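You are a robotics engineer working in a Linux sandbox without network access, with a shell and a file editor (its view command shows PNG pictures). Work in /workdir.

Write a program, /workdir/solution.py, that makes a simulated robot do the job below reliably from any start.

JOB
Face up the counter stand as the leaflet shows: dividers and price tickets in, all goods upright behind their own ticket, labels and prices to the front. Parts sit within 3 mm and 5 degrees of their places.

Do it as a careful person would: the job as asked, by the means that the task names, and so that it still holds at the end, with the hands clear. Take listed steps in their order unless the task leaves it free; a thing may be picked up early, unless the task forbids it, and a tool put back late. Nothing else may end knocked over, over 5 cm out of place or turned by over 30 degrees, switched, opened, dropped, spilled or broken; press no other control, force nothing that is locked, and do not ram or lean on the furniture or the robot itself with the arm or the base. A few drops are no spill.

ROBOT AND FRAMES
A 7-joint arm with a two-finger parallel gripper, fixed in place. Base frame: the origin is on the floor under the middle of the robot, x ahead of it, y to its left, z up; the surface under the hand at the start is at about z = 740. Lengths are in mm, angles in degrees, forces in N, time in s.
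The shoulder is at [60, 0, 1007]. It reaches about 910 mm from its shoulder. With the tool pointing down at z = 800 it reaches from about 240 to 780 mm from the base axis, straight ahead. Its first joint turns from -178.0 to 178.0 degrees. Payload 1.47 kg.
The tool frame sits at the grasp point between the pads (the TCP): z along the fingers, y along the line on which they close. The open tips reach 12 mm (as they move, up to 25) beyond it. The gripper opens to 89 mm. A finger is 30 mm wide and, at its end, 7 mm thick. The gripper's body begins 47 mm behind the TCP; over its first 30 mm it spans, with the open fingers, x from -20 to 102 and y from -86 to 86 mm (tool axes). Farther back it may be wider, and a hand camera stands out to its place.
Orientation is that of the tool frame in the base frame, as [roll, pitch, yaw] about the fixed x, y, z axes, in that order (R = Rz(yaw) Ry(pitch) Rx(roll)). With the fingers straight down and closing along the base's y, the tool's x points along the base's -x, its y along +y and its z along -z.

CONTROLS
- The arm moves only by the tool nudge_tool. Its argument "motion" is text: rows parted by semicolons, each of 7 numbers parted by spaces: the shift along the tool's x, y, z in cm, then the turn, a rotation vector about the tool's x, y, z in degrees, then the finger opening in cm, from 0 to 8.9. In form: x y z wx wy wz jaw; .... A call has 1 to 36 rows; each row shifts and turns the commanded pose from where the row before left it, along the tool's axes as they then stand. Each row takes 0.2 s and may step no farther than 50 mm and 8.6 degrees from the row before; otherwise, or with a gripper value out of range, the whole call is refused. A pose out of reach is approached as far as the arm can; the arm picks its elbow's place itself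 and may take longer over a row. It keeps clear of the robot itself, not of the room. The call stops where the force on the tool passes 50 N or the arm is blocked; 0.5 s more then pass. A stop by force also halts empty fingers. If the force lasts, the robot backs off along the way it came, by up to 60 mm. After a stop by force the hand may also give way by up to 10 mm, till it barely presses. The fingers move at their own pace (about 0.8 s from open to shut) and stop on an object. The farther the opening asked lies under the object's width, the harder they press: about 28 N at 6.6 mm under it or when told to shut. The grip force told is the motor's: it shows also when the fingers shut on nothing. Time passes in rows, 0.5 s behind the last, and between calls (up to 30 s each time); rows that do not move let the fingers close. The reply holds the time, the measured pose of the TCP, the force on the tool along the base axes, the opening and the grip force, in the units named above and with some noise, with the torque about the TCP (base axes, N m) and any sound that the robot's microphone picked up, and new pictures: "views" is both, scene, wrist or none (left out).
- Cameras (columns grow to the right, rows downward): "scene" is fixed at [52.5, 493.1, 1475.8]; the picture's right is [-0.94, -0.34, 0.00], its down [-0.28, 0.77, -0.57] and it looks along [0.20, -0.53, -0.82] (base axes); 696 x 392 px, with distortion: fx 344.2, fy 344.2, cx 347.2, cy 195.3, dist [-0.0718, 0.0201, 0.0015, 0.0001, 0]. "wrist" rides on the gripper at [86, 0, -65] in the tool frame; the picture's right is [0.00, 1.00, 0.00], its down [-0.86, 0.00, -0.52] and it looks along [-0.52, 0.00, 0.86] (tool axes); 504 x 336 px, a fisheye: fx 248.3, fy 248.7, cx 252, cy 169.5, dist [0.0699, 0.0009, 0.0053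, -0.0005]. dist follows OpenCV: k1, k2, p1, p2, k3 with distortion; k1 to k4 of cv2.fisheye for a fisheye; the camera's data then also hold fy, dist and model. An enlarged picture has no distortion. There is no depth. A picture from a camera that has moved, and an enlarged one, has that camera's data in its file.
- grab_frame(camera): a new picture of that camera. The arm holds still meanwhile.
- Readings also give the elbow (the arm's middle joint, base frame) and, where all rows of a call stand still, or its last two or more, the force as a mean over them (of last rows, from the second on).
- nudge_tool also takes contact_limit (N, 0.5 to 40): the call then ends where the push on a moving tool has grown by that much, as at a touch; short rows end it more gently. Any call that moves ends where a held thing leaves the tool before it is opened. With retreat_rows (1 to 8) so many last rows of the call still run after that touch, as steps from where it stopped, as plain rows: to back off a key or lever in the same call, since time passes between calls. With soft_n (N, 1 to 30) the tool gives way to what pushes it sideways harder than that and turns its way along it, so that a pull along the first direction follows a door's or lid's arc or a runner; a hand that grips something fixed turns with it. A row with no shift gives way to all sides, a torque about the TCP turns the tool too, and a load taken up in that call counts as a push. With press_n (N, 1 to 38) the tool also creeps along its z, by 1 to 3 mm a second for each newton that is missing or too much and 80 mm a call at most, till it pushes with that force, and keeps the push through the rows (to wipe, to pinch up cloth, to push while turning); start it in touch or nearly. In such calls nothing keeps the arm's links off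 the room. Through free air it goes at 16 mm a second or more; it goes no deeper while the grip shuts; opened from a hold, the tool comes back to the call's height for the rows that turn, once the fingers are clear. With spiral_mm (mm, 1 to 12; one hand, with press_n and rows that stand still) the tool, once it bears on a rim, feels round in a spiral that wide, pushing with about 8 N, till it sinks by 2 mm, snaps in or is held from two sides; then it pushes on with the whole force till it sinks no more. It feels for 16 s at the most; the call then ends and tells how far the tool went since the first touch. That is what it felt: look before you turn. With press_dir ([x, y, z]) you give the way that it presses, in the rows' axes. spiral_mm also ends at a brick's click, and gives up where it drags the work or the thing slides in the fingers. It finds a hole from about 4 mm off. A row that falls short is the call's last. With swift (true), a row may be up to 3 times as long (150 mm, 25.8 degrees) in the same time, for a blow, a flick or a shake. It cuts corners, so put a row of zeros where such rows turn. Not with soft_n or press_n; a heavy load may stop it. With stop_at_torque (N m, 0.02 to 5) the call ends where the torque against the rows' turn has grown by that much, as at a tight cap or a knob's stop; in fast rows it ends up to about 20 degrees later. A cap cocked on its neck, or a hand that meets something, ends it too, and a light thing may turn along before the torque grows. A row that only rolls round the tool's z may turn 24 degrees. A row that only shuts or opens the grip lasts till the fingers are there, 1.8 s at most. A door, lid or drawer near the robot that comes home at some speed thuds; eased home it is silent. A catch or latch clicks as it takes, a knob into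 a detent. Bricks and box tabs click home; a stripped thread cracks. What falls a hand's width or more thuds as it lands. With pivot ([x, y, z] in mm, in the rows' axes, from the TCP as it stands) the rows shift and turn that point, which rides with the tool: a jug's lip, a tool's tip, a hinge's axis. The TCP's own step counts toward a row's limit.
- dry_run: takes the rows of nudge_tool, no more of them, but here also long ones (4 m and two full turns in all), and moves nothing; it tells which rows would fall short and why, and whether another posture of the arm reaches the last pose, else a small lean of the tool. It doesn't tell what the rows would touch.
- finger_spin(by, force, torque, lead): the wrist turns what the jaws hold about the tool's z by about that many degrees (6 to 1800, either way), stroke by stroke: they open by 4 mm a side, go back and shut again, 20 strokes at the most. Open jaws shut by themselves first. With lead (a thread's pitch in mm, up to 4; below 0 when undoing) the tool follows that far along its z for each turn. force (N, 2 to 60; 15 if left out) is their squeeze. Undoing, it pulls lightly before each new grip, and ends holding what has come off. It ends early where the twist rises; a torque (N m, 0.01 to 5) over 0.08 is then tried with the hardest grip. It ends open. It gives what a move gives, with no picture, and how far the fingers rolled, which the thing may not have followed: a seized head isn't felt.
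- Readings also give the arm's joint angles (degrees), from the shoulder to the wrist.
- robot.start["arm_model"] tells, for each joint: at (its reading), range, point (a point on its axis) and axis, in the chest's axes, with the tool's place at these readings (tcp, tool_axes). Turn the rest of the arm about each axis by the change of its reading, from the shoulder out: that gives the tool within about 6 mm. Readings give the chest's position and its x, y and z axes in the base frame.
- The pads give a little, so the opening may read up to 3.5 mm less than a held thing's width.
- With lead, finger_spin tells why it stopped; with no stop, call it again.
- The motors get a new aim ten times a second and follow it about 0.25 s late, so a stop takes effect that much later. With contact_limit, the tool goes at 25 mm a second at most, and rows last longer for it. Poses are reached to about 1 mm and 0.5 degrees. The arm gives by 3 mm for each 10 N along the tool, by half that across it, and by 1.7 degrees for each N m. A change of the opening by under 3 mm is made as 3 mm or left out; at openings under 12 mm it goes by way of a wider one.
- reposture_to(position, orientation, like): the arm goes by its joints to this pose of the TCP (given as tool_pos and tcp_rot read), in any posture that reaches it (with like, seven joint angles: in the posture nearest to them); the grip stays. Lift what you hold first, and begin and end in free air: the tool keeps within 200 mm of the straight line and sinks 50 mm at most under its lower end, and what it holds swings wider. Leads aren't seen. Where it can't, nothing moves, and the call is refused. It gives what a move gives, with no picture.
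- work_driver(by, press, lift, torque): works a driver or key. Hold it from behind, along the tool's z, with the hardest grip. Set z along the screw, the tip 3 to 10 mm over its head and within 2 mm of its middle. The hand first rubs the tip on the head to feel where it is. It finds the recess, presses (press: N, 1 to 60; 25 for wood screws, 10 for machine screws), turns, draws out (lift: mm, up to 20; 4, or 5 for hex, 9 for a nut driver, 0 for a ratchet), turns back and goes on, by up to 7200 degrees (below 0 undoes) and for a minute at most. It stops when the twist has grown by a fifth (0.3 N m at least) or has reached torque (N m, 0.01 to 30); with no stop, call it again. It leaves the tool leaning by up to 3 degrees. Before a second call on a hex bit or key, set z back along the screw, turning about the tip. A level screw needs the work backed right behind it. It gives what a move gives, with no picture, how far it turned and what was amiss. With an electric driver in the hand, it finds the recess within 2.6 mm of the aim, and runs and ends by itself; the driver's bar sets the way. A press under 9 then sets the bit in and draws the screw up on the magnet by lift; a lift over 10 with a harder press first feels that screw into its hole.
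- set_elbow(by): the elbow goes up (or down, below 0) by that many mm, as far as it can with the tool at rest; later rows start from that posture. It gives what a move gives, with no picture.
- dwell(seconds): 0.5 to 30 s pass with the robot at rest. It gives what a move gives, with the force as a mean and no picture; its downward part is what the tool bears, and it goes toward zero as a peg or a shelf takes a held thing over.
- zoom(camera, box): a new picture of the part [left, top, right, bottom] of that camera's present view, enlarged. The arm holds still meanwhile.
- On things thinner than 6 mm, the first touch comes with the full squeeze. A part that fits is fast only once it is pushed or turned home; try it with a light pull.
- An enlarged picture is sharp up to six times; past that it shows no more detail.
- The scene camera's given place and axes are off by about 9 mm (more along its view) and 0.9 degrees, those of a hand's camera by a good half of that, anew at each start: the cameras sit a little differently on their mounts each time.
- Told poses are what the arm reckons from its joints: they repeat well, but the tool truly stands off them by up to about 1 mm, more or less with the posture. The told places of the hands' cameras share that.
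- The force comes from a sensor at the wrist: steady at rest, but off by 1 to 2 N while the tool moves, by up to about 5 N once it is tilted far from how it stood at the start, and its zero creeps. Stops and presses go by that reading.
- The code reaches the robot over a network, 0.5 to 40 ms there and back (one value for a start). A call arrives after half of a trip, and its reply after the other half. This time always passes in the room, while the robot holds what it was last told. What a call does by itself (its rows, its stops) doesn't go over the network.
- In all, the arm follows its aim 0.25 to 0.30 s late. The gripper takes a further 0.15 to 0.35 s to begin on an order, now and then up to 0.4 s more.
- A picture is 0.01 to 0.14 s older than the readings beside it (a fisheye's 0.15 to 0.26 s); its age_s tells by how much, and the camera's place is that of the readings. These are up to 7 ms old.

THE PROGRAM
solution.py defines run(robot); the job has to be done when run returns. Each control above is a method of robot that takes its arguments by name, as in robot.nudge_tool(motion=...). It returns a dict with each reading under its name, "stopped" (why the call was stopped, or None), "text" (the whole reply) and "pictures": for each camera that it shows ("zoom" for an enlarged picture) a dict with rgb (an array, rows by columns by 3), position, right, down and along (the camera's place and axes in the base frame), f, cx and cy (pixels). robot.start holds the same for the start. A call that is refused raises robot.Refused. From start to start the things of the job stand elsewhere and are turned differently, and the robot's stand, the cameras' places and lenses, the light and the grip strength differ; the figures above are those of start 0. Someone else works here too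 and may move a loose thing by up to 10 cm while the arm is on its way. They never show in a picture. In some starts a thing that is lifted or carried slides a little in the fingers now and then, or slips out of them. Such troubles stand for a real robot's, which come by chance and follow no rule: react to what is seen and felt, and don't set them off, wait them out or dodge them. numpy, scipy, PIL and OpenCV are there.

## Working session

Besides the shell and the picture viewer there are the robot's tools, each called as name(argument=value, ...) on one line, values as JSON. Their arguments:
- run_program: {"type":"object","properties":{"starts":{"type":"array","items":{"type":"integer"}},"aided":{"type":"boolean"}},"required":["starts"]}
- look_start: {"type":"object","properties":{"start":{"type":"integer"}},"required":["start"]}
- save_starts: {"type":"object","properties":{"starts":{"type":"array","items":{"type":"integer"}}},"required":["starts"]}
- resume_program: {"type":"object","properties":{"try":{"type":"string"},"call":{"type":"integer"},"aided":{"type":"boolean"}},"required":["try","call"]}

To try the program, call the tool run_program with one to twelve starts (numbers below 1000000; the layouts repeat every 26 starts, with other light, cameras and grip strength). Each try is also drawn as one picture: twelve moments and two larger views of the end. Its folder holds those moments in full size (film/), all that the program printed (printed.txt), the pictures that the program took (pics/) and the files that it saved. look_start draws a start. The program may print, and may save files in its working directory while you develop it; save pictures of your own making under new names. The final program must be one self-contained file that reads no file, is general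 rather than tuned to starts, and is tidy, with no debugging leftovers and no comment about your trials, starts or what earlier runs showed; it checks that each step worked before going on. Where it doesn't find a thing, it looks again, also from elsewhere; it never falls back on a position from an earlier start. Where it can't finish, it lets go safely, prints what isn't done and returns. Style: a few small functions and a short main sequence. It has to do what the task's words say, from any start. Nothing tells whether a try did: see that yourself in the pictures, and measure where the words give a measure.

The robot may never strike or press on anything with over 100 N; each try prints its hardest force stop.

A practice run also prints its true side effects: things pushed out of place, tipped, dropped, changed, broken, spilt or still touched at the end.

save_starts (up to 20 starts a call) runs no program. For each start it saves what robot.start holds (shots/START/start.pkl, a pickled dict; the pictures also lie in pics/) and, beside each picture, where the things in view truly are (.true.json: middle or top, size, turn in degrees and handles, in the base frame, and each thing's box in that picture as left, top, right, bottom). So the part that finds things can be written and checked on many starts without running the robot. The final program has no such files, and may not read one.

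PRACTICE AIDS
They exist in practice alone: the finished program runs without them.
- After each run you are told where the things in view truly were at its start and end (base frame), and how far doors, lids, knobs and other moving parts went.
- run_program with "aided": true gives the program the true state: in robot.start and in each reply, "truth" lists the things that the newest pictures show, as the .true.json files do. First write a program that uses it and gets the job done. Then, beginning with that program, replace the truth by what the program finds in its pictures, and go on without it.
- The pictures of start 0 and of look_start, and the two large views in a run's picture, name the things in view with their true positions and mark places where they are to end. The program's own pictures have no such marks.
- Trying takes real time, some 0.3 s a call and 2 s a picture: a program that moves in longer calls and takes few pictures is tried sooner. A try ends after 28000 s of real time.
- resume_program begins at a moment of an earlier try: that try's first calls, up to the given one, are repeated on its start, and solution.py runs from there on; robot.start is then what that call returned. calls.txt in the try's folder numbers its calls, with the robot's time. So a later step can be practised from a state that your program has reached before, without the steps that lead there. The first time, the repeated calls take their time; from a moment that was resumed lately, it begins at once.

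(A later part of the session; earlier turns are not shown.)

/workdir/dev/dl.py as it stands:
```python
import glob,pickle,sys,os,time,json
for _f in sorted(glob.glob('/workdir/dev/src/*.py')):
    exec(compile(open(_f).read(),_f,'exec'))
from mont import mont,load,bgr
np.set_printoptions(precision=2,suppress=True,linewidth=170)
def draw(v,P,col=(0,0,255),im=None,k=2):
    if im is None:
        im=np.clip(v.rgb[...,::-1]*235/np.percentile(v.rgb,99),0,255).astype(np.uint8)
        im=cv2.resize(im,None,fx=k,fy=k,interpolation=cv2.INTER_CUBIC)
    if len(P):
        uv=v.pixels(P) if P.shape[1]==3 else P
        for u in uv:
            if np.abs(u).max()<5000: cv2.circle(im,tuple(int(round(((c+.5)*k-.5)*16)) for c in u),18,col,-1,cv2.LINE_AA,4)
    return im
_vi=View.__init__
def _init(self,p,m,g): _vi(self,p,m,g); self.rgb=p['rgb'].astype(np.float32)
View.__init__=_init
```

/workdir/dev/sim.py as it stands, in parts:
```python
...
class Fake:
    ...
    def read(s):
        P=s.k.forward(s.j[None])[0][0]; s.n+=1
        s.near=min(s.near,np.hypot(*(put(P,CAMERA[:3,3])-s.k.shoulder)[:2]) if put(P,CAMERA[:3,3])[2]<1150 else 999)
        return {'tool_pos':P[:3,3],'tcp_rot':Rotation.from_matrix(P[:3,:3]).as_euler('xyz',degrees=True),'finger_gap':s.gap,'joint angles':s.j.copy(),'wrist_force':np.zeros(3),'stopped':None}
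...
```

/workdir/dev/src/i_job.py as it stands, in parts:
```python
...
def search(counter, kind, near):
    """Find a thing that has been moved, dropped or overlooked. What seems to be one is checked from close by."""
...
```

```bash
cd /workdir && grep -h -o "EVAL.*" runs/04[4-9]_*/log.txt runs/05*_*/log.txt runs/060_*/log.txt | cut -c1-130 | sort -k3 -n | awk '{print}' | tail -n 40; grep -l EVAL runs/04[4-9]_*/log.txt runs/05*_*/log.txt runs/060_*/log.txt | wc -l; cat dev/src/e_find.py
```

```text
EVAL worst 1.6 mm 1.1 deg; 
EVAL worst 1.6 mm 1.7 deg; 
EVAL worst 1.7 mm 0.7 deg; 
EVAL worst 1.7 mm 1.1 deg; 
EVAL worst 1.7 mm 1.5 deg; 
EVAL worst 1.7 mm 2.0 deg; 
EVAL worst 1.7 mm 2.0 deg; 
EVAL worst 1.8 mm 1.6 deg; 
EVAL worst 1.8 mm 1.6 deg; 
EVAL worst 1.9 mm 1.5 deg; 
EVAL worst 1.9 mm 1.9 deg; 
EVAL worst 1.9 mm 1.9 deg; 
EVAL worst 1.9 mm 2.1 deg; 
EVAL worst 1.9 mm 2.5 deg; 
EVAL worst 1.9 mm 3.0 deg; 
EVAL worst 1.9 mm 3.6 deg; front salt jar 0.4/4
EVAL worst 2.0 mm 1.1 deg; 
EVAL worst 2.0 mm 1.4 deg; 
EVAL worst 2.0 mm 1.6 deg; 
EVAL worst 2.0 mm 2.7 deg; 
EVAL worst 2.1 mm 3.6 deg; back soy sauce bottle 0.9/4
EVAL worst 2.1 mm 3.9 deg; front sugar jar 1.3/4
EVAL worst 2.2 mm 1.4 deg; 
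EVAL worst 2.3 mm 1.6 deg; back soy sauce bottle 2.3/1
EVAL worst 2.3 mm 1.8 deg; back vinegar bottle 2.3/1
EVAL worst 2.4 mm 2.7 deg; back soy sauce bottle 2.4/2
EVAL worst 2.5 mm 2.0 deg; back soy sauce bottle 2.5/2
EVAL worst 2.5 mm 2.3 deg; front soy sauce bottle 2.5/2
EVAL worst 2.5 mm 2.5 deg; front vinegar bottle 2.5/2
EVAL worst 2.6 mm 1.8 deg; back sugar jar 2.6/1
EVAL worst 2.6 mm 2.6 deg; front soy sauce bottle 2.6/1
EVAL worst 2.7 mm 3.4 deg; front soy sauce bottle 2.7/1
EVAL worst 82.6 mm 90.0 deg; salt ticket 82.6/90, back vinegar bottle 2.7/0, front vinegar bottle 2.3/0, front sugar jar 2.9/0
EVAL worst 157.8 mm 90.0 deg; soy sauce ticket 157.8/90
EVAL worst 176.8 mm 47.7 deg; vinegar ticket 176.8/48
EVAL worst 291.9 mm 152.5 deg; divider 1 148.5/78, divider 2 182.2/78, divider 3 231.5/78, soy sauce ticket 204.3/12, vinegar tick
EVAL worst 326.4 mm 126.5 deg; divider 1 177.7/104, divider 2 184.3/104, divider 3 213.5/104, soy sauce ticket 244.5/14, vinegar t
EVAL worst 330.1 mm 147.5 deg; divider 1 183.4/94, divider 2 207.6/94, divider 3 248.6/94, soy sauce ticket 211.8/12, vinegar tick
EVAL worst 348.0 mm 130.5 deg; divider 1 178.3/102, divider 2 184.6/102, divider 3 213.6/102, soy sauce ticket 248.0/12, vinegar t
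EVAL worst 403.3 mm 156.5 deg; divider 1 135.9/66, divider 2 157.0/66, divider 3 200.1/66, soy sauce ticket 152.3/90, vinegar tick
49
# ---------------------------------------------------------------- finding and measuring

FOUND = 0.06  # The least merit of a find.
SEEN = 0.5  # The least share of a thing's edges that a picture has to bear out.


class Thing:
    """A thing of the job and what is known of it."""

    def __init__(self, kind, pose):
        self.kind, self.pose = kind, pose
        self.faced = False
        self.held = False
        self.disturbed = False
        self.place = None
        self.taken_from = None
        self.views = []

    @property
    def upright(self):
        return self.pose[2, 2] > 0.8

    @property
    def lying(self):
        return abs(self.pose[2, 2]) <= 0.8

    @property
    def grips(self):
        return self.kind.grips + self.kind.edge_grips * (not self.upright)

    @property
    def unsure(self):
        """Whether it is a plate that may have come to stand at any height and lean, which takes two views to tell."""
        return self.disturbed and isinstance(self.kind, Plate) and not self.place

    @property
    def middle(self):
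        return put(self.pose, self.kind.middle)

    @property
    def body(self):
        return self.pose, self.kind.solids

    def corners(self, margin):
        """The corners of a box round the thing."""
        points = np.concatenate([solid.hull.points for solid in self.kind.solids])
        return put(self.pose, grid(*zip(points.min(0) - margin, points.max(0) + margin)))

    def shown(self, eye, others):
        """The share of its faces that an eye sees squarely enough, past other bodies."""
        faces = self.kind.faces[::17]
        facing = (unit(put(inverse(self.pose), eye) - faces[:, :3]) * faces[:, 3:]).sum(1) > 0.3
        return np.mean(facing & ~hidden(put(self.pose, faces[:, :3]), eye, others, 2))


def in_sight(view, points, thing, pose, others):
    """Which of these points of a thing the picture shows."""
    points = put(pose, points)
    return (view.inside(view.pixels(points), 5) & ~hidden(points, view.eye, [(pose, thing.kind.solids)], -0.3)
            & ~hidden(points, view.eye, others, 0.5)
            & ~hidden(points, view.eye, [(view.tool, fingers(view.gap) + HAND_BODY[:1])], 0 if thing.held else 4))


def edges_in_sight(thing, others, view, pose):
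    edges = thing.kind.edges(put(inverse(pose), view.eye), thing.faced)
    if isinstance(thing.kind, Plate) and not thing.lying:
        edges = edges[put(pose, edges[:, :3])[:, 2] > TABLE + RACK]
        alike = [body for body in others if body[1] is thing.kind.solids]
        edges[hidden(3 * put(pose, edges[:, :3]) - 2 * view.eye, view.eye, alike, 0), 9:] = ANY
    return edges[in_sight(view, edges[:, :3], thing, pose, others)]


def faces_in_sight(thing, view, others):
    faces = thing.kind.faces
    ray = unit(put(inverse(thing.pose), view.eye) - faces[:, :3])
    facing = (ray * faces[:, 3:]).sum(1) > np.maximum(0.45 * np.linalg.norm(ray[:, :2], axis=1), 0.15)
    return faces[facing & in_sight(view, faces[:, :3], thing, thing.pose, others), :3]


def lettering(view, pose, height):
    """How much fine contrast the picture shows across a ticket's front at this height."""
    lines = put(pose, grid([1.5], np.linspace(-12, 12, 49), height + np.array((-1.5, 0, 1.5))))
    light = sample(view.log, view.pixels(lines)).mean(1).reshape(-1, 3)
    return np.std(ndimage.gaussian_filter1d(light, 1, 0) - ndimage.gaussian_filter1d(light, 5, 0))


def read_name(ticket, pose, view):
    """Make sure that a ticket at this pose shows its price, and tell its top from its foot by the name."""
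    upper, other = sorted([pose, pose @ ticket.kind.flip], key=lambda end: -end[2, 2])
    name, price = lettering(view, upper, 32.5), lettering(view, upper, 20.5)
    if price > 0.1:
        ticket.pose, ticket.faced = upper if name > 0.17 * price else other, True


def read_print(thing, view, others):
    """Turn the thing so that its labels or its price lie as in the picture, if that is clear.

    A thing that has been put in its place is taken to face the right way unless the picture speaks against it."""
    points, turns = faces_in_sight(thing, view, others), thing.kind.turns
    if len(turns) < 2 or len(points) < (120 if thing.place else 0.17 * len(thing.kind.faces)):
        return
    columns = np.unique(points[:, :2].round(1), axis=0, return_inverse=True)[1].ravel()

    def contrasts(colours):
        """Shade and gloss change round a thing, so brightness counts only within each upright line."""
        light = colours.mean(1)
        light -= (np.bincount(columns, light) / np.bincount(columns))[columns]
        values = np.r_[light, 0.75 * chroma(colours - colours.mean(0)).ravel()]
        return values / np.sqrt(values @ values + 0.05 ** 2 * len(light))

    blurred = cv2.GaussianBlur(view.log, (0, 0), 0.7 * view.px_per_mm(thing.middle))
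    seen = contrasts(sample(blurred, view.pixels(put(thing.pose, points))))
    scores = np.array([seen @ contrasts(thing.kind.paint(put(inverse(turned), points))) for turned in turns])
    best, behind = turns[scores.argmax()], scores.max() - scores
    as_placed = thing.place and behind[0] < 0.05
    clear = (behind >= np.clip([(apart(best, turned)[1] - 15) / 250 for turned in turns], 0, 0.08)).all()
    if scores.max() > 0.25 and (as_placed or clear):
        pose = thing.pose if as_placed else thing.pose @ best
        if thing.disturbed and isinstance(thing.kind, Ticket):
            read_name(thing, pose, view)
        else:
            thing.pose, thing.faced = pose, True


def best_pose(edges_in, pose, views, axes, spread):
    """The pose, within a spread along and about these axes, at which a model's edges are seen, and their support.

    Edges close by are taken unless those farther off bear it out clearly better."""
    start = inverse(axes) @ pose
    near, far = (align(edges_in, views, lambda step: [axes @ small(step) @ start] * len(views), spread, reach)
                 for reach in (0, max(1.3 * max(spread[:3]), spread[4])))
    step, support = far if far[1] > near[1] + 0.05 else near
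    return axes @ small(step) @ start, support


def fit(thing, views, others, axes, spread):
    """Move the thing to where its edges are. Returns their support."""
    thing.pose, support = best_pose(functools.partial(edges_in_sight, thing, others), thing.pose, views, axes, spread)
    return support


def slide(thing, view, others, axes):
    """Let a held thing slide down, and swing about the y of these axes, as far as the picture suggests.

    Long slides and wide swings are unlikely, except that a divider's nose sinks as it slides."""
    edges = edges_in_sight(thing, others, view, thing.pose)
    if not len(edges):
        return
    drops, swings = grid(np.arange(-1, 22, 0.5), np.arange(-9, 9.1, 0.5)).T
    poses = np.array([axes @ small([0, 0, -drop, 0, swing, 0]) @ inverse(axes) @ thing.pose
                      for drop, swing in zip(drops, swings)])
    nose_down = (thing.kind is DIVIDER) & (swings * (thing.pose[:3, 0] @ axes[:3, 1]) > 0)
    odd_swing = np.maximum(np.abs(swings) - np.abs(drops) * np.where(nose_down, 0.5, 0.15), 0)
    doubt = 0.01 * np.clip(drops, 0, 2) + 0.004 * (drops + np.abs(swings)) + 0.03 * odd_swing
    offsets, strength, shifts = probe(view, edges, thing.pose, poses, 24, 161)
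    thing.pose = poses[np.argmax(np.average(merits(offsets, strength, shifts), 0, shifts.std(1)) - doubt)]


def fit_lean(thing, views, others, axes, support):
    """Lean a plate about its top edge if that gives its edges more support. Returns the support."""
    top, leaning = frame(thing.kind.solids[0].hull.max_bound * Z), copy.copy(thing)
    for pose in [thing.pose @ top @ turn(Y, lean) @ inverse(top) for lean in (-12, -6, 6, 12)]:
        leaning.pose = pose
        other = fit(leaning, views, others, axes, (1.5, 1.5, 3, 2, 3, 2))
        if other > support + 0.03:
            thing.pose, support = leaning.pose, other
    return support


def measure_resting(thing, views, others, reach):
    """Measure a thing that rests within `reach` mm of where it is thought to be. Returns the support.

    It is taken to rest level, unless it fits the pictures clearly better when it is let tip."""
    axes = flat(*thing.middle, heading(thing.pose[:3, 2 if thing.lying else 0]))
    rolls = 6 if thing.lying and thing.faced else 0.01
    turns = 0.01 if isinstance(thing.kind, Good) and thing.upright and not thing.faced else 8
    height = 0.3 if thing.place or isinstance(thing.kind, Plate) and not thing.lying else reach / 3
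    spread = np.array((reach, reach, height, rolls, 0.01, turns))
    if thing.place and isinstance(thing.kind, Plate):
        spread = np.array((1, 1, reach, reach / 2, 1.5, 0.7))
    askew = copy.copy(thing)
    if thing.place and isinstance(thing.kind, Good) and thing.pose[2, 2] < 0.9999:
        thing.pose = flat(*thing.middle[:2], TABLE + thing.place.pose[2, 3], heading(thing.pose[:3, 0]))
    support = fit(thing, views, others, axes, spread)
    if thing.disturbed or thing.place and support < 0.6:
        tips = (0, 0, 2, 0, 2, 0) if thing.lying else (0, 0.7, 1.5, 1.2, 0.6, 0)
        for _ in range(2):
            freer = fit(askew, views, others, axes, np.maximum(spread, reach * np.array(tips)))
        if freer > support + 0.1 and not (thing.unsure and askew.corners(0)[:, 2].min() < TABLE - 4):
            thing.pose, support = askew.pose, freer
    if thing.unsure and thing.upright and len(views) > 1:
        return fit_lean(thing, views, others, axes, support)
    return support


def colour_map(view, kind, white, bodies):
    """For each pixel its colour and how much it stands out as the kind's; NaN on the bodies and the fingers."""
    wanted, shown = chroma(kind.colour), chroma(view.log - white)
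    along = shown @ unit(wanted)
    aside = np.linalg.norm(shown - along[..., None] * unit(wanted), axis=2) / (0.3 * np.abs(along) + 0.03)
    like = np.clip(2.5 * along / np.linalg.norm(wanted) - 0.5, 0, 1) / (1 + aside ** 4) * view.standing_out
    if isinstance(kind, Plate):
        like = ndimage.maximum_filter(like, 2 * round(view.f[0] / 250) + 1)
    mask = np.pad(np.zeros(view.size[::-1] - 2, np.uint8), 1, constant_values=1)
    for pose, solids in [(view.tool, fingers(view.gap))] + bodies:
        for solid in solids:
            pixels = view.pixels(put(pose, solid.skin(20)))
            if view.inside(pixels).any():
                cv2.fillConvexPoly(mask, cv2.convexHull(np.clip(pixels, -4000, 4000).astype(np.int32)), 1)
    return np.where(cv2.dilate(mask, None)[..., None], np.nan, np.dstack([view.log, like])).astype(np.float32)


def known_mean(values, doubt):
    """The mean over the first and last axes of the values that are known, drawn toward zero where few are."""
    return np.nansum(values, (0, -1)) / (np.isfinite(values).sum((0, -1)) + doubt * values.shape[-1])


def likeness(maps, spots, inner, outer, coloured):
    """How well the pictures show a pattern, coloured within and different without, at each spot."""
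    within, differs = np.full((2, len(maps), len(spots), len(inner)), np.nan)
    for k, (view, image) in enumerate(maps):
        near = view.inside(view.pixels(spots + inner.mean(0)), -40)
        inside, outside = (sample(image, view.pixels(spots[near, None] + points)) for points in (inner, outer))
        contrast = np.minimum(np.linalg.norm((inside - outside)[..., :3], axis=2) / 0.4, 1)
        within[k, near] = inside[..., 3]
        differs[k, near] = np.where(coloured, 1 - outside[..., 3] * (1 - 0.7 * contrast), contrast)
    return known_mean(within[..., coloured], 0.4) * known_mean(differs, 0.05) ** 2


def search_area(known):
    """Spots on the counter within reach, but none far behind the stand, where the leaflet shows drawings of it all."""
    spots = grid(np.arange(-300, 950, 4), np.arange(-900, 900, 4), [TABLE])
    spots = spots[np.hypot(spots[:, 0] - 60, spots[:, 1]) < 880]
    for stand in (thing for thing in known if thing.kind is STAND):
        spots = spots[(spots - stand.middle) @ toward(heading(stand.middle)) < 140]
    return spots


def guesses(kind, rests, maps, area):
    """Poses at which the pictures show the kind's colour in the kind's shape, with a score, the best first."""
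    scores, poses = [], []
    for rest in rests:
        inner, outer, coloured = kind.pattern(rest)
        inner, outer = put(rest, inner), put(rest, outer)
        beside_price = 21 * Y * (isinstance(kind, Ticket) and rest[2, 2] < 0.9)
        key = inner[coloured].mean(0) + beside_price
        shown = [sample(image, view.pixels(area + key[2] * Z))[:, 3:] for view, image in maps]
        shown = known_mean(np.array(shown), 0.4)
        order = np.argsort(-shown)[:4000]
        spots = area[order[shown[order] > 0.2]]
        period = 1 if isinstance(kind, Good) and rest[2, 2] > 0.9 else 180 if isinstance(kind, Ticket) else 360
        for yaw in range(0, period, 4):
            turned = turn(Z, yaw) @ frame(-key * (1, 1, 0))
            scores.append(likeness(maps, spots, put(turned, inner), put(turned, outer), coloured))
            poses.append(np.tile(turned @ rest, (len(spots), 1, 1)))
            poses[-1][:, :3, 3] += spots
    scores, poses = np.concatenate(scores), np.concatenate(poses)
    marks = put_each(poses, kind.marks)
    while len(scores) and scores.max() > 0.08:
        best = scores.argmax()
        yield scores[best], poses[best]
        scores[np.linalg.norm(marks - marks[best], axis=2).max(1) < 20] = 0


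def find(kind, views, white, known, reach=8, rests=None):
    """The things of a kind that the pictures seem to show besides the known things, with a merit, the best first."""
    alike = [thing.body for thing in known if unit(chroma(thing.kind.colour)) @ unit(chroma(kind.colour)) > 0.9]
    bodies = [thing.body for thing in known]
    maps = [(view, colour_map(view, kind, white, alike)) for view in views]
    tried = []
    for score, pose in itertools.islice(guesses(kind, rests or kind.rests, maps, search_area(known)), 25):
        thing = Thing(kind, pose)
        if support := measure_resting(thing, views, bodies, reach):
            tried.append((score ** 2 * support * (0.65 if thing.lying and isinstance(kind, Good) else 1), thing))
        if len(tried) == 7:
            break
    return best_first((merit, thing) for merit, thing in tried
                      if merit > FOUND and clearance(put(thing.pose, kind.marks)[None], bodies)[0] > 5)


def best_first(found):
    return sorted(found, key=lambda pair: -pair[0])
```

```bash
cd /workdir && python3 - <<'EOF'
import re,glob,collections,numpy as np
np.set_printoptions(precision=1,suppress=True)
rows=[]
LX={'soy':-102,'vinegar':-34,'sugar':34,'salt':102}
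for f in sorted(glob.glob('/workdir/runs/04[4-9]_*/log.txt')+glob.glob('/workdir/runs/05[0-8]_*/log.txt')+glob.glob('/workdir/runs/060_*/log.txt')):
    L=open(f).read().split('\n')
    ys=[float(m[1]) for l in L if (m:=re.search(r' stand .* yaw (\S+)',l))]
    for i,l in enumerate(L):
        m=re.search(r'SITS (front|back) (.*) (True|False) \[(.*)\]',l)
        if m and 'measure' in L[i-1] and 'faced' in L[i-1]:
            e=re.search(r'err \[(.*)\] yaw (\S+)',L[i-1])
            s=next((re.search(r'err \[(.*)\] yaw (\S+)',x) for x in L[i-1:i-6:-1] if ' stand ' in x),None)
            hs=[re.search(r'err \[(.*)\] yaw (\S+)',x) for x in L[max(0,i-9):i] if ' held ' in x or ' stand ' in x]
            lw=[x for x in L[max(0,i-9):i] if ' lower ' in x]
            if e and s and len(hs)>=3:
                ev=np.array(e[1].split(),float); sv=np.array(s[1].split(),float); mv=np.array(m[4].split(),float)
                dyaw=float(s[2])-np.clip(np.median(ys),-.5,.5)
                bias=(ev-sv)[:2]-np.radians(dyaw)*np.array([0,LX[m[2].split()[0]]])
                true=mv[:2]-bias
                rows.append((f.split('/')[-2],m[1]+' '+m[2],m[3],mv[:2],true,np.array(hs[-3][1].split(),float),np.array(hs[-2][1].split(),float)))
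print(len(rows))
T=np.array([r[4] for r in rows]); M=np.array([r[3] for r in rows])
np.set_printoptions(precision=2,suppress=True)
for k in ('jar','bottle'):
    s=np.array([k in r[1] for r in rows])
    print(k,s.sum(),'true',T[s].mean(0),T[s].std(0),'meas',M[s].mean(0),M[s].std(0),'diff',(M-T)[s].mean(0),(M-T)[s].std(0), 'corr',[np.corrcoef(T[s,j],M[s,j])[0,1].round(2) for j in (0,1)])
np.set_printoptions(precision=1,suppress=True)
for r in sorted(rows,key=lambda r:-np.linalg.norm(r[4]))[:28]: print(r[0],r[1],r[2],'meas',r[3],'true',r[4],'held err',r[5],'stand err',r[6])
print('rejected',sum(r[2]=='False' for r in rows))
for r in rows:
    if r[2]=='False': print(r[0],r[1],r[2],'meas',r[3],'true',r[4])
EOF
```

```text
396
jar 197 true [-0.12  0.1 ] [0.73 0.88] meas [-0.25 -0.52] [0.58 0.8 ] diff [-0.13 -0.62] [0.5  0.55] corr [np.float64(0.73), np.float64(0.79)]
bottle 199 true [0.04 0.56] [0.78 1.09] meas [-0.13 -0.54] [0.64 0.82] diff [-0.17 -1.1 ] [0.49 0.66] corr [np.float64(0.78), np.float64(0.8)]
058_start276 back soy sauce bottle False meas [-0.4  2.1] true [-0.5  5.9] held err [ 0.8 -3.8 -5.6] stand err [-0.3  1.1 -0. ]
045_start9 back sugar jar False meas [-0.2  4.5] true [-0.7  4.4] held err [-0.7 -3.9 -1.1] stand err [-0.7  0.   0.6]
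058_start276 back soy sauce bottle False meas [-1.8 -0.2] true [-1.9  3.1] held err [ 1.4 -1.9 -4.9] stand err [-0.1  1.  -0. ]
051_start270 front soy sauce bottle True meas [-0.6  0.8] true [-0.9  3.3] held err [-0.6 -0.4  0.7] stand err [-1.1  0.7  0.5]
058_start276 back soy sauce bottle False meas [-0.3 -0.1] true [-0.6  3.1] held err [ 0.1  1.3 -1.6] stand err [-0.5  1.3 -0. ]
045_start9 back sugar jar False meas [-2.3 -1.8] true [-2.9 -1. ] held err [ 1.9  0.2 -1.4] stand err [ 0.  -0.1  0.6]
058_start281 back soy sauce bottle False meas [ 1.5 -0.9] true [0.9 2.9] held err [-0.6  1.8  1.2] stand err [-0.7  1.5  1.1]
051_start268 back soy sauce bottle True meas [ 1.6 -1. ] true [2.6 0.7] held err [-1.4  0.6 -0.2] stand err [0.4 1.6 0.5]
060_start306 front soy sauce bottle True meas [0.1 0.6] true [0.5 2.6] held err [-0.4 -1.9 -0.4] stand err [ 0.1 -0.7  0. ]
048_start233 back sugar jar True meas [0.1 0.8] true [0.1 2.6] held err [-0.  -0.1  0.8] stand err [-0.3  1.1  0.6]
051_start269 back salt jar True meas [-1.5  0. ] true [-2.1  1.4] held err [-0.3 -0.6 -0.4] stand err [-2.6  0.4  0.4]
058_start272 back vinegar bottle True meas [1.5 0.2] true [2.3 0.9] held err [-1.7 -0.3 -0. ] stand err [-0.2  0.2  0.3]
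058_start273 front soy sauce bottle True meas [-0.7  0.8] true [-0.7  2.4] held err [ 0.1 -1.4  0.5] stand err [ 0.6 -0.4  0.5]
058_start272 front sugar jar False meas [-0.3  2.9] true [0.8 2.3] held err [-0.6  0.6  0.7] stand err [-0.7  0.8  0.3]
051_start261 front vinegar bottle True meas [-0.8  1.1] true [-0.6  2.3] held err [ 0.5 -0.   1.3] stand err [0.9 0.6 1.3]
058_start278 front vinegar bottle True meas [-0.5  0.6] true [-0.9  2.2] held err [-0.1  0.6  0.9] stand err [-0.8  1.4  0.5]
060_start308 back soy sauce bottle False meas [ 0.5 -3. ] true [ 1.  -2.1] held err [ 0.4 -0.   0.3] stand err [1.  0.1 0. ]
048_start218 front soy sauce bottle True meas [-1.1 -0.6] true [-1.5  1.8] held err [-0.4  0.2 -0.5] stand err [-1.2  1.  -0.1]
051_start265 back soy sauce bottle True meas [-0.3  1. ] true [-0.7  2.2] held err [-0.3 -0.9  0.6] stand err [0.5 0.1 0.3]
048_start213 front vinegar bottle True meas [-0.3  0.2] true [0.3 2.3] held err [-0.7  0.1  1.1] stand err [-1.4  0.4  0.5]
058_start280 front soy sauce bottle True meas [-0.3  0. ] true [-0.5  2.2] held err [-0.  -0.4  0.5] stand err [-0.8  0.9  1. ]
048_start216 front vinegar bottle False meas [ 1.6 -2.2] true [ 2. -1.] held err [-1.3  0.9  0.9] stand err [-0.3  1.7  0.9]
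049_start3 back soy sauce bottle True meas [0.5 0.2] true [0.8 2.1] held err [ 0.7 -0.5  0.2] stand err [ 1.6  0.7 -0. ]
058_start281 front salt jar True meas [0.2 0.7] true [-1.  2.] held err [-0.7  0.8  1.3] stand err [-1.1  1.8  1.1]
051_start269 front soy sauce bottle True meas [ 0.2 -1.7] true [ 0.1 -2.2] held err [0.6 0.2 0.4] stand err [ 0.3 -1.6  0.4]
051_start267 back vinegar bottle True meas [-0.5  0.9] true [-0.2  2.2] held err [-0.3 -0.1 -0.3] stand err [ 0.4  0.8 -1. ]
051_start265 front soy sauce bottle False meas [-0.6 -2.2] true [-1.6 -1.5] held err [0.3 0.2 0.4] stand err [-0.4 -0.5  0.3]
058_start278 front soy sauce bottle True meas [-0.3 -0. ] true [-0.6  2.1] held err [-0.1  0.3  0.6] stand err [-0.7  1.8  0.5]
rejected 27
045_start2 back salt jar False meas [-0.4 -2.3] true [ 0.4 -0.2]
045_start2 back salt jar False meas [-1.3 -2.3] true [-0.5  0. ]
045_start9 back sugar jar False meas [-2.3 -1.8] true [-2.9 -1. ]
045_start9 back sugar jar False meas [-0.2  4.5] true [-0.7  4.4]
048_start213 back soy sauce bottle False meas [-1.4 -2.4] true [-0.8 -0.2]
048_start216 front vinegar bottle False meas [ 1.6 -2.2] true [ 2. -1.]
048_start218 front vinegar bottle False meas [-0.3 -2.2] true [-0.6 -0.6]
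050_start17 back salt jar False meas [ 0.4 -1.2] true [0.2 0.4]
051_start262 front sugar jar False meas [-0.3 -2.1] true [ 0.7 -0.7]
051_start264 back sugar jar False meas [0.2 0.1] true [0.6 0.3]
051_start265 front soy sauce bottle False meas [-0.6 -2.2] true [-1.6 -1.5]
051_start268 back soy sauce bottle False meas [-2.  -1.7] true [-0.5  0. ]
051_start269 front salt jar False meas [ 0.1 -0.1] true [-0.1  1.1]
051_start269 front vinegar bottle False meas [-0.2 -1.1] true [ 0.2 -0.8]
051_start270 front vinegar bottle False meas [-0.7 -0.9] true [-1.2 -0.2]
058_start272 front sugar jar False meas [-0.3  2.9] true [0.8 2.3]
058_start273 back sugar jar False meas [-0.4 -1.1] true [-0.9 -0.3]
058_start276 back soy sauce bottle False meas [-0.3 -0.1] true [-0.6  3.1]
058_start276 back soy sauce bottle False meas [-1.8 -0.2] true [-1.9  3.1]
058_start276 back soy sauce bottle False meas [-0.4  2.1] true [-0.5  5.9]
058_start281 back soy sauce bottle False meas [ 1.5 -0.9] true [0.9 2.9]
058_start281 back vinegar bottle False meas [ 0.2 -1.2] true [-0.4 -0.3]
058_start281 back vinegar bottle False meas [-0.1 -0.7] true [-1.2  0.4]
060_start308 back sugar jar False meas [ 0.  -2.2] true [ 0.2 -1.8]
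060_start308 back sugar jar False meas [-0.4 -1.4] true [-0.4 -1.2]
060_start308 back soy sauce bottle False meas [ 0.5 -3. ] true [ 1.  -2.1]
060_start308 front soy sauce bottle False meas [-1.3 -1.9] true [-0.6 -0.8]
```

```bash
cd /workdir/dev && ls -t t_*.py | head -12; cat t_rp.py; echo ----; cat mont.py; echo ----; cat rec.py; nproc; free -g | head -2; df -h /workdir | tail -1
```

```text
t_pl.py
t_rq2.py
t_rq.py
t_fl2.py
t_ins.py
t_fl.py
t_rn.py
t_rp.py
t_in4.py
t_in2.py
t_un.py
t_in3.py
from t_yaw import *
import dl,inspect as I
src=open('src/e_find.py').read(); a=src.index('def read_print'); b=src.index('def best_pose')
G=dict(globals()); exec(src[a:b].replace("    best, behind =","    SC.append((scores.max(),scores[:2].max()-scores[2:].max()))\n    best, behind ="),G); G['SC']=SC=[]
for s in map(int,sys.argv[2:]):
    L=load(int(sys.argv[1]),s); line=[]
    for i in range(len(L)):
        if 'calls' in L[i] and L[i]['calls'][0]['name']=='measure':
            c,name,args,kw=restore(L,i); th=args[0]
            if isinstance(th.kind,Plate) and isinstance(th.kind,Ticket) and not th.faced:
                th.pose=[x for x in L[i]['fits'] if x[0]==th.kind.name][0][1]; SC.clear(); th.place=None; th.disturbed=True; G['read_print'](th,args[1],c.bodies(th))
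                if SC and SC[0][0]>0.12: line.append(f"{i}{th.kind.name[:2]}{'P' if th.place else ''}:"+(f"{SC[0][0]:.2f}/{SC[0][1]:.2f}" if SC else '-'))
    print(s,' '.join(line))
----
import cv2, numpy as np, sys
def mont(files, cols, out, scale=1.0, labels=None):
    ims=[cv2.imread(f) if isinstance(f,str) else f for f in files]
    h=max(i.shape[0] for i in ims); w=max(i.shape[1] for i in ims)
    rows=(len(ims)+cols-1)//cols
    M=np.zeros((rows*h,cols*w,3),np.uint8)
    for k,i in enumerate(ims):
        i=i.copy()
        if labels: cv2.putText(i,str(labels[k]),(5,20),0,0.7,(0,255,255),2)
        M[k//cols*h:k//cols*h+i.shape[0],k%cols*w:k%cols*w+i.shape[1]]=i
    if scale!=1: M=cv2.resize(M,None,fx=scale,fy=scale,interpolation=cv2.INTER_AREA if scale<1 else cv2.INTER_CUBIC)
    cv2.imwrite(out,M)
import pickle
def load(run): 
    import glob
    return pickle.load(open(glob.glob(f'/workdir/runs/{run:03d}_*/log.pkl')[0],'rb'))
def bgr(p,gain=None):
    im=p['rgb'][...,::-1].astype(np.float32)
    g=gain or 235/np.percentile(im,99)
    return np.clip(im*g,0,255).astype(np.uint8)
def load(run):
    import glob
    L=pickle.load(open(glob.glob(f'/workdir/runs/{run:03d}_*/log.pkl')[0],'rb'))
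    for p in L:
        if 'jpg' in p: p['rgb']=cv2.imdecode(p.pop('jpg'),1)
    return L
def load(run,start='*'):
    import glob
    L=pickle.load(open(sorted(glob.glob(f'/workdir/runs/{run:03d}_start{start}/log.pkl'))[0],'rb'))
    for p in L:
        if 'jpg' in p: p['rgb']=cv2.imdecode(p.pop('jpg'),1)
    return L
----
import pickle, time, traceback
class Rec:
    """development wrapper: records pictures and truth"""
    def __init__(s,robot):
        s.r=robot; s.start=robot.start; s.Refused=robot.Refused; s.log=[]; s.last=robot.start; s.tag=''; s.n=0; s.truth={}; s.tr=[]; s.t0=time.time()
        s.note(robot.start)
    def note(s,r):
        if 'finger_gap' in r: s.last=r
        tr=r.get('truth')
        if tr is not None: tr=tr['things'] if isinstance(tr,dict) else tr; s.tr=tr
        for k,p in r.get('pictures',{}).items():
            p=dict(p); p.update(tag=s.tag,truth=tr,gap=s.last['finger_gap'],cam=k,call=s.n,clock=s.last['clock']); s.log.append(p)
    def __getattr__(s,name):
        f=getattr(s.r,name)
        def call(**kw):
            r=f(**kw); s.n+=1; s.note(r)
            if r.get('stopped') and 'changed by as much' not in r['stopped']: say('STOP',name,r['stopped'][:150])
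            for l in r['text'].split('\n'):
                if 'sound' in l.lower() or 'heard' in l.lower(): say('SOUND',l[:150])
            return r
        return call
    def save(s):
        import cv2
        for p in s.log:
            if 'rgb' in p: p['jpg']=cv2.imencode('.png',p.pop('rgb'))[1]
        pickle.dump(s.log,open('log.pkl','wb'))
2
               total        used        free      shared  buff/cache   available
Mem:               3           0           3           0           0           3
/dev/vda        252G   16G   67G  19% /
```

```bash
cd /workdir/dev && cat src/f_move.py src/g_survey.py
```

```text
# ---------------------------------------------------------------- moving among the things

CLUTTER = 150.0  # Things that are no part of the job are taken to be no higher than this above the counter.


def raised(pose, height):
    return frame(height * Z) @ pose


class Counter:
    """What is known of the things on the counter, and safe moves among them."""

    def __init__(self, robot):
        self.arm = Arm(robot)
        self.things = []
        self.stand = Thing(STAND, frame(TABLE * Z))
        self.home = None
        self.white = np.zeros(3)
        self.in_hand = None
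        self.spots = []
        self.column = frame(self.arm.kinematics.shoulder * (1, 1, 0)), [lathe([(112, TABLE), (112, 1130)])]
        self.racks = []
        self.setbacks = 0
        self.chance = np.random.default_rng(0)

    @property
    def held(self):
        return next((thing for thing in self.things if thing.held), None)

    @property
    def ceiling(self):
        """The height above the counter over which the way is free, also when something has been moved."""
        return max([CLUTTER] + [thing.corners(0)[:, 2].max() - TABLE for thing in self.things if thing.place])

    def whims(self, count):
        """Random costs that grow with the setbacks, so that a new try differs from those that failed."""
        return 1.5 * np.clip(self.setbacks - 1, 0, 4) * self.chance.random(count)

    def distance(self, place):
        return np.linalg.norm((put(self.stand.pose, place.pose[:3, 3]) - self.arm.kinematics.shoulder)[:2])

    def before_stand(self, distance):
        """A point just over the counter, so far from the stand toward the robot."""
        middle = self.stand.pose[:3, 3]
        return middle + distance * toward(heading(self.arm.kinematics.shoulder - middle)) + 30 * Z

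    def of_kind(self, kind):
        return [thing for thing in self.things if thing.kind is kind]

    def set_stand(self, pose):
        """Take the stand, with all that is in it, to be at this pose."""
        for thing in self.things:
            if thing.place and not thing.held:
                thing.pose = pose @ inverse(self.stand.pose) @ thing.pose
        self.stand.pose = pose

    def bodies(self, *apart_from):
        return [thing.body for thing in self.things if thing not in apart_from and not thing.held]

    def load(self):
        """Points on the hand and on what it holds, in the tool's axes."""
        carried = [put(self.in_hand, solid.skin(10)) for solid in self.held.kind.solids] if self.held else []
        return np.concatenate([hand_points(self.arm.gap)] + carried)

    def room(self, tools, points, floor, *apart_from):
        """For each pose of the tool, the least distance of its points from the things, the robot and a floor."""
        points, bodies = put_each(np.asarray(tools), points), self.bodies(*apart_from) + self.racks + [self.column]
        return np.minimum(clearance(points, bodies), points[..., 2].min(1) - TABLE - floor)

    def hover(self, tool, least, floor=20):
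        """The pose at least so far above this one at which the hand and its load are well clear."""
        poses = [raised(tool, height) for height in np.arange(least, 260, 10)]
        room = self.room(poses, self.load(), floor)
        return poses[np.minimum(room, 15).argmax()]

    def stations(self, joints):
        """Postures above this one, and drawn in toward the robot, that have everything over the clutter."""
        kinematics = self.arm.kinematics
        pose = kinematics.forward(joints[None])[0][0]
        rise = max(0, TABLE + self.ceiling + 25 - put(pose, self.load())[:, 2].min())
        inward = -toward(heading(pose[:3, 3] - kinematics.shoulder))
        shifts = [(rise + up) * Z + back * inward for back in (0, 50, 110) for up in (0, 50, 100)]
        postures, usable = kinematics.solve([frame(shift) @ pose for shift in shifts], joints)
        usable[0] |= rise == 0
        return sorted(zip(np.linalg.norm(shifts, axis=1)[usable], map(tuple, postures[usable])))

    def leg_room(self, start, end, floor):
        path = np.linspace(start, end, 3 + int(np.abs(np.subtract(end, start)) @ (4, 4, 2, 3, 2, 2, 1) / 10))
        tools, elbow = self.arm.kinematics.forward(path)[0], self.arm.kinematics.elbow_room(path)
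        return min(*self.room(tools, self.load()[::2], floor), *elbow[elbow < elbow[0]])

    def route(self, goal):
        """Postures that lead up, over everything and down to a posture."""
        start = self.arm.joints
        ends = [[(length, via) for length, via in self.stations(end)
                 if self.leg_room(end, via, 0) > min(6, self.leg_room(end, end, 0) - 2)] for end in (start, goal)]
        pairs = sorted(itertools.product(*ends), key=lambda pair: pair[0][0] + pair[1][0])
        low = [(first, second) for (_, first), (_, second) in pairs]
        high = [(first, tall(first), tall(second), second) for first, second in low[:9]]
        for needed, way in itertools.product((14, 5), high + low if self.setbacks % 4 == 3 else low + high):
            if all(self.leg_room(a, b, self.ceiling - 14) > needed for a, b in itertools.pairwise(way)):
                return np.array([*way, goal])
        raise Trouble("no clear way")

    def travel(self, goal):
        """Take the tool to a pose in free air."""
        arm = self.arm
        distance, angle = apart(arm.pose, goal)
        joints, usable = arm.kinematics.solve(goal, arm.joints)
        if (distance < 120 and angle < 25 and usable[0] and strain(joints)[0] < strain(arm.joints[None])[0] + 1
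                and self.leg_room(arm.joints, joints[0], 0) > min(6, self.leg_room(arm.joints, arm.joints, 0) - 2)):
            arm.glide(goal, stride=12 if self.held else 25)
            return arm.check()
        joints, usable = arm.kinematics.solve(goal)
        if not usable[0]:
            raise Trouble("a pose is out of reach")
        route = self.route(joints[0])
        if self.held:
            arm.glide(arm.kinematics.forward(route[:1])[0][0], stride=10)
            arm.check()
        for posture, following in itertools.pairwise(route[bool(self.held):]):
            if min(np.abs(posture - arm.joints).max(), np.abs(posture - following).max()) > 0.5:
                arm.swing(posture)
        arm.swing(route[-1])
        arm.send([])

    def go_and_look(self, target, side, distance, lean=0, subject=None):
        """Take the camera to where it sees a point from about this side, and the subject hidden the least."""
        options = grid(range(-180, 180, 15), (-35, -20, -8, 5, 18, 30), (0, 50))
        poses = np.array([look_pose(target, side + way, tilt, distance + more) for way, tilt, more in options])
        joints, usable = self.arm.kinematics.solve(poses)
        cost = np.abs(options - (0, lean, 0)) @ (1 / 20, 1 / 15, 1 / 30) + strain(joints) + self.whims(len(poses))
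        cost[np.abs(options[:, 0]) > 75] += 6
        cost[~usable | (self.room(poses, self.load()[::3], CLUTTER - 10) < 25)] = np.inf
        if not np.isfinite(cost).any():
            raise Trouble("no place to look from")
        best = np.argsort(cost)[:min(60, np.isfinite(cost).sum())]
        if subject:
            cost[best] -= [14 * subject.shown(put(pose, CAMERA[:3, 3]), self.bodies(subject)) for pose in poses[best]]
        self.travel(poses[best[cost[best].argmin()]])
# ---------------------------------------------------------------- the first look round

def white_of(views):
    """Roughly the colour that white has in these pictures, leaving out the gripper at their lower rim."""
    pixels = np.concatenate([view.log[:-40].reshape(-1, 3) for view in views])
    least = pixels.min(1)
    return chroma(np.median(pixels[least >= np.percentile(least, 95)], 0))


def white_on_stand(stand, views):
    """The colour that white has on the counter, going by the cream steps of the empty stand."""
    steps = put(stand.pose, grid(LANES, (20, 35, 50), [54]))
    colours = np.concatenate([sample(view.log, view.pixels(steps)) for view in views])
    return chroma(np.median(colours, 0) - np.log([232, 231, 225]))


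def sweep(counter, bearings):
    """Pictures of the counter from high up, at these bearings from the robot."""
    kinematics, views = counter.arm.kinematics, []
    above = kinematics.shoulder * (1, 1, 0) + (TABLE + 330) * Z
    poses = np.array([hand_pose(above + 340 * toward(bearing), bearing, -47) for bearing in bearings])
    for pose in poses[kinematics.solve(poses)[1]]:
        counter.travel(pose)
        views.append(counter.arm.snap())
    return views


def look_round(counter, middle, radius, sides, distance=340):
    """Pictures of a patch of the counter from several sides; side 0 is the one away from the robot."""
    views = []
    for side in sides:
        counter.go_and_look(middle, heading(middle - counter.arm.kinematics.shoulder) + side, distance, 5)
        views.append(counter.arm.snap(middle + radius * toward(np.arange(0, 360, 30))))
    return views


def calibrate(counter):
    """Learn how the camera sits on the hand by looking at the stand from all round. Returns the pictures."""
    arm, stand = counter.arm, counter.stand
    views, seen = [], []
    for side, lean in ((180, -20), (75, 0), (25, 12), (-25, -20), (-75, 0)):
        counter.go_and_look(stand.middle, heading(-stand.pose[:3, 1]) + side, 290, lean)
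        views.append(arm.snap(stand.corners(5)))
        alone = Thing(STAND, stand.pose)
        if fit(alone, views[-1:], [], stand.pose, (24, 24, 10, 1, 1, 4)) < SEEN:
            raise Trouble("the stand is not where it was seen")
        seen.append(alone.pose)

    def poses_for(state):
        return [view.camera @ inverse(view.camera @ small(state[6:])) @ stand.pose @ small(state[:6]) for view in views]

    def misfit(state):
        steps = [step_between(a, b) * (1, 1, 0.5, 2, 2, 2) for a, b in zip(seen, poses_for(state))]
        return np.r_[np.ravel(steps), state * (0, 0, 0.5, 9, 9, 0, 0.05, 0.05, 0.05, 0.3, 0.3, 0.3)]

    rough = optimize.least_squares(misfit, np.zeros(12), loss="soft_l1").x
    fine, support = align(functools.partial(edges_in_sight, stand, []), views,
                          lambda state: poses_for(rough + state), (5, 5, 1, 0.1, 0.1, 1, 5, 5, 5, 1, 1, 1), 2)
    if support < 0.75:
        raise Trouble("the pictures of the stand do not agree")
    stand.pose = stand.pose @ small((rough + fine)[:6])
    arm.mount = arm.mount @ small((rough + fine)[6:])
    return views


def find_stand(counter, views, check):
    """Set the stand where the pictures best show it and a check bears it out. Returns what the check returns."""
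    last = counter.stand.pose
    for _, seen in best_first(pair for view in views for pair in find(STAND, [view], counter.white, [], 18))[:5]:
        counter.set_stand(flat(*seen.pose[:2, 3], last[2, 3], heading(seen.pose[:3, 0])))
        with contextlib.suppress(Trouble):
            return check(counter)
    counter.set_stand(last)
    raise Lost(counter.stand)


def add_things(counter, kinds, views, rests=None):
    """Add as many things of these kinds as the job takes, as far as the pictures show them."""
    for kind in kinds:
        for _ in range(sum(place.kind is kind for place in PLACES)):
            found = find(kind, views, counter.white, counter.things, rests=rests)
            counter.things += [thing for _, thing in found[:1]]


def survey(counter):
    """Find the stand, learn the camera's place, and find all that is to go in. Returns the things."""
    wide = sweep(counter, np.linspace(-15, 84, 4 + counter.setbacks))
    counter.white, counter.things = white_of(wide), [counter.stand]
    try:
        near = find_stand(counter, wide, calibrate)
    except Lost as lost:
        raise Trouble("the stand was not found") from lost
    for view in wide + near:
        view.camera = view.told @ counter.arm.mount
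    counter.white, counter.home = white_on_stand(counter.stand, near), counter.stand.pose
    close = look_round(counter, counter.before_stand(85), 190, (-140, 140, 0))
    add_things(counter, GOODS[::-1] + [DIVIDER], wide + close)
    add_things(counter, TICKETS, near + close, Plate.rests)
    counter.racks = [(thing.pose, [thing.kind.bed]) for thing in counter.things if isinstance(thing.kind, Plate)]
    return counter.things
```

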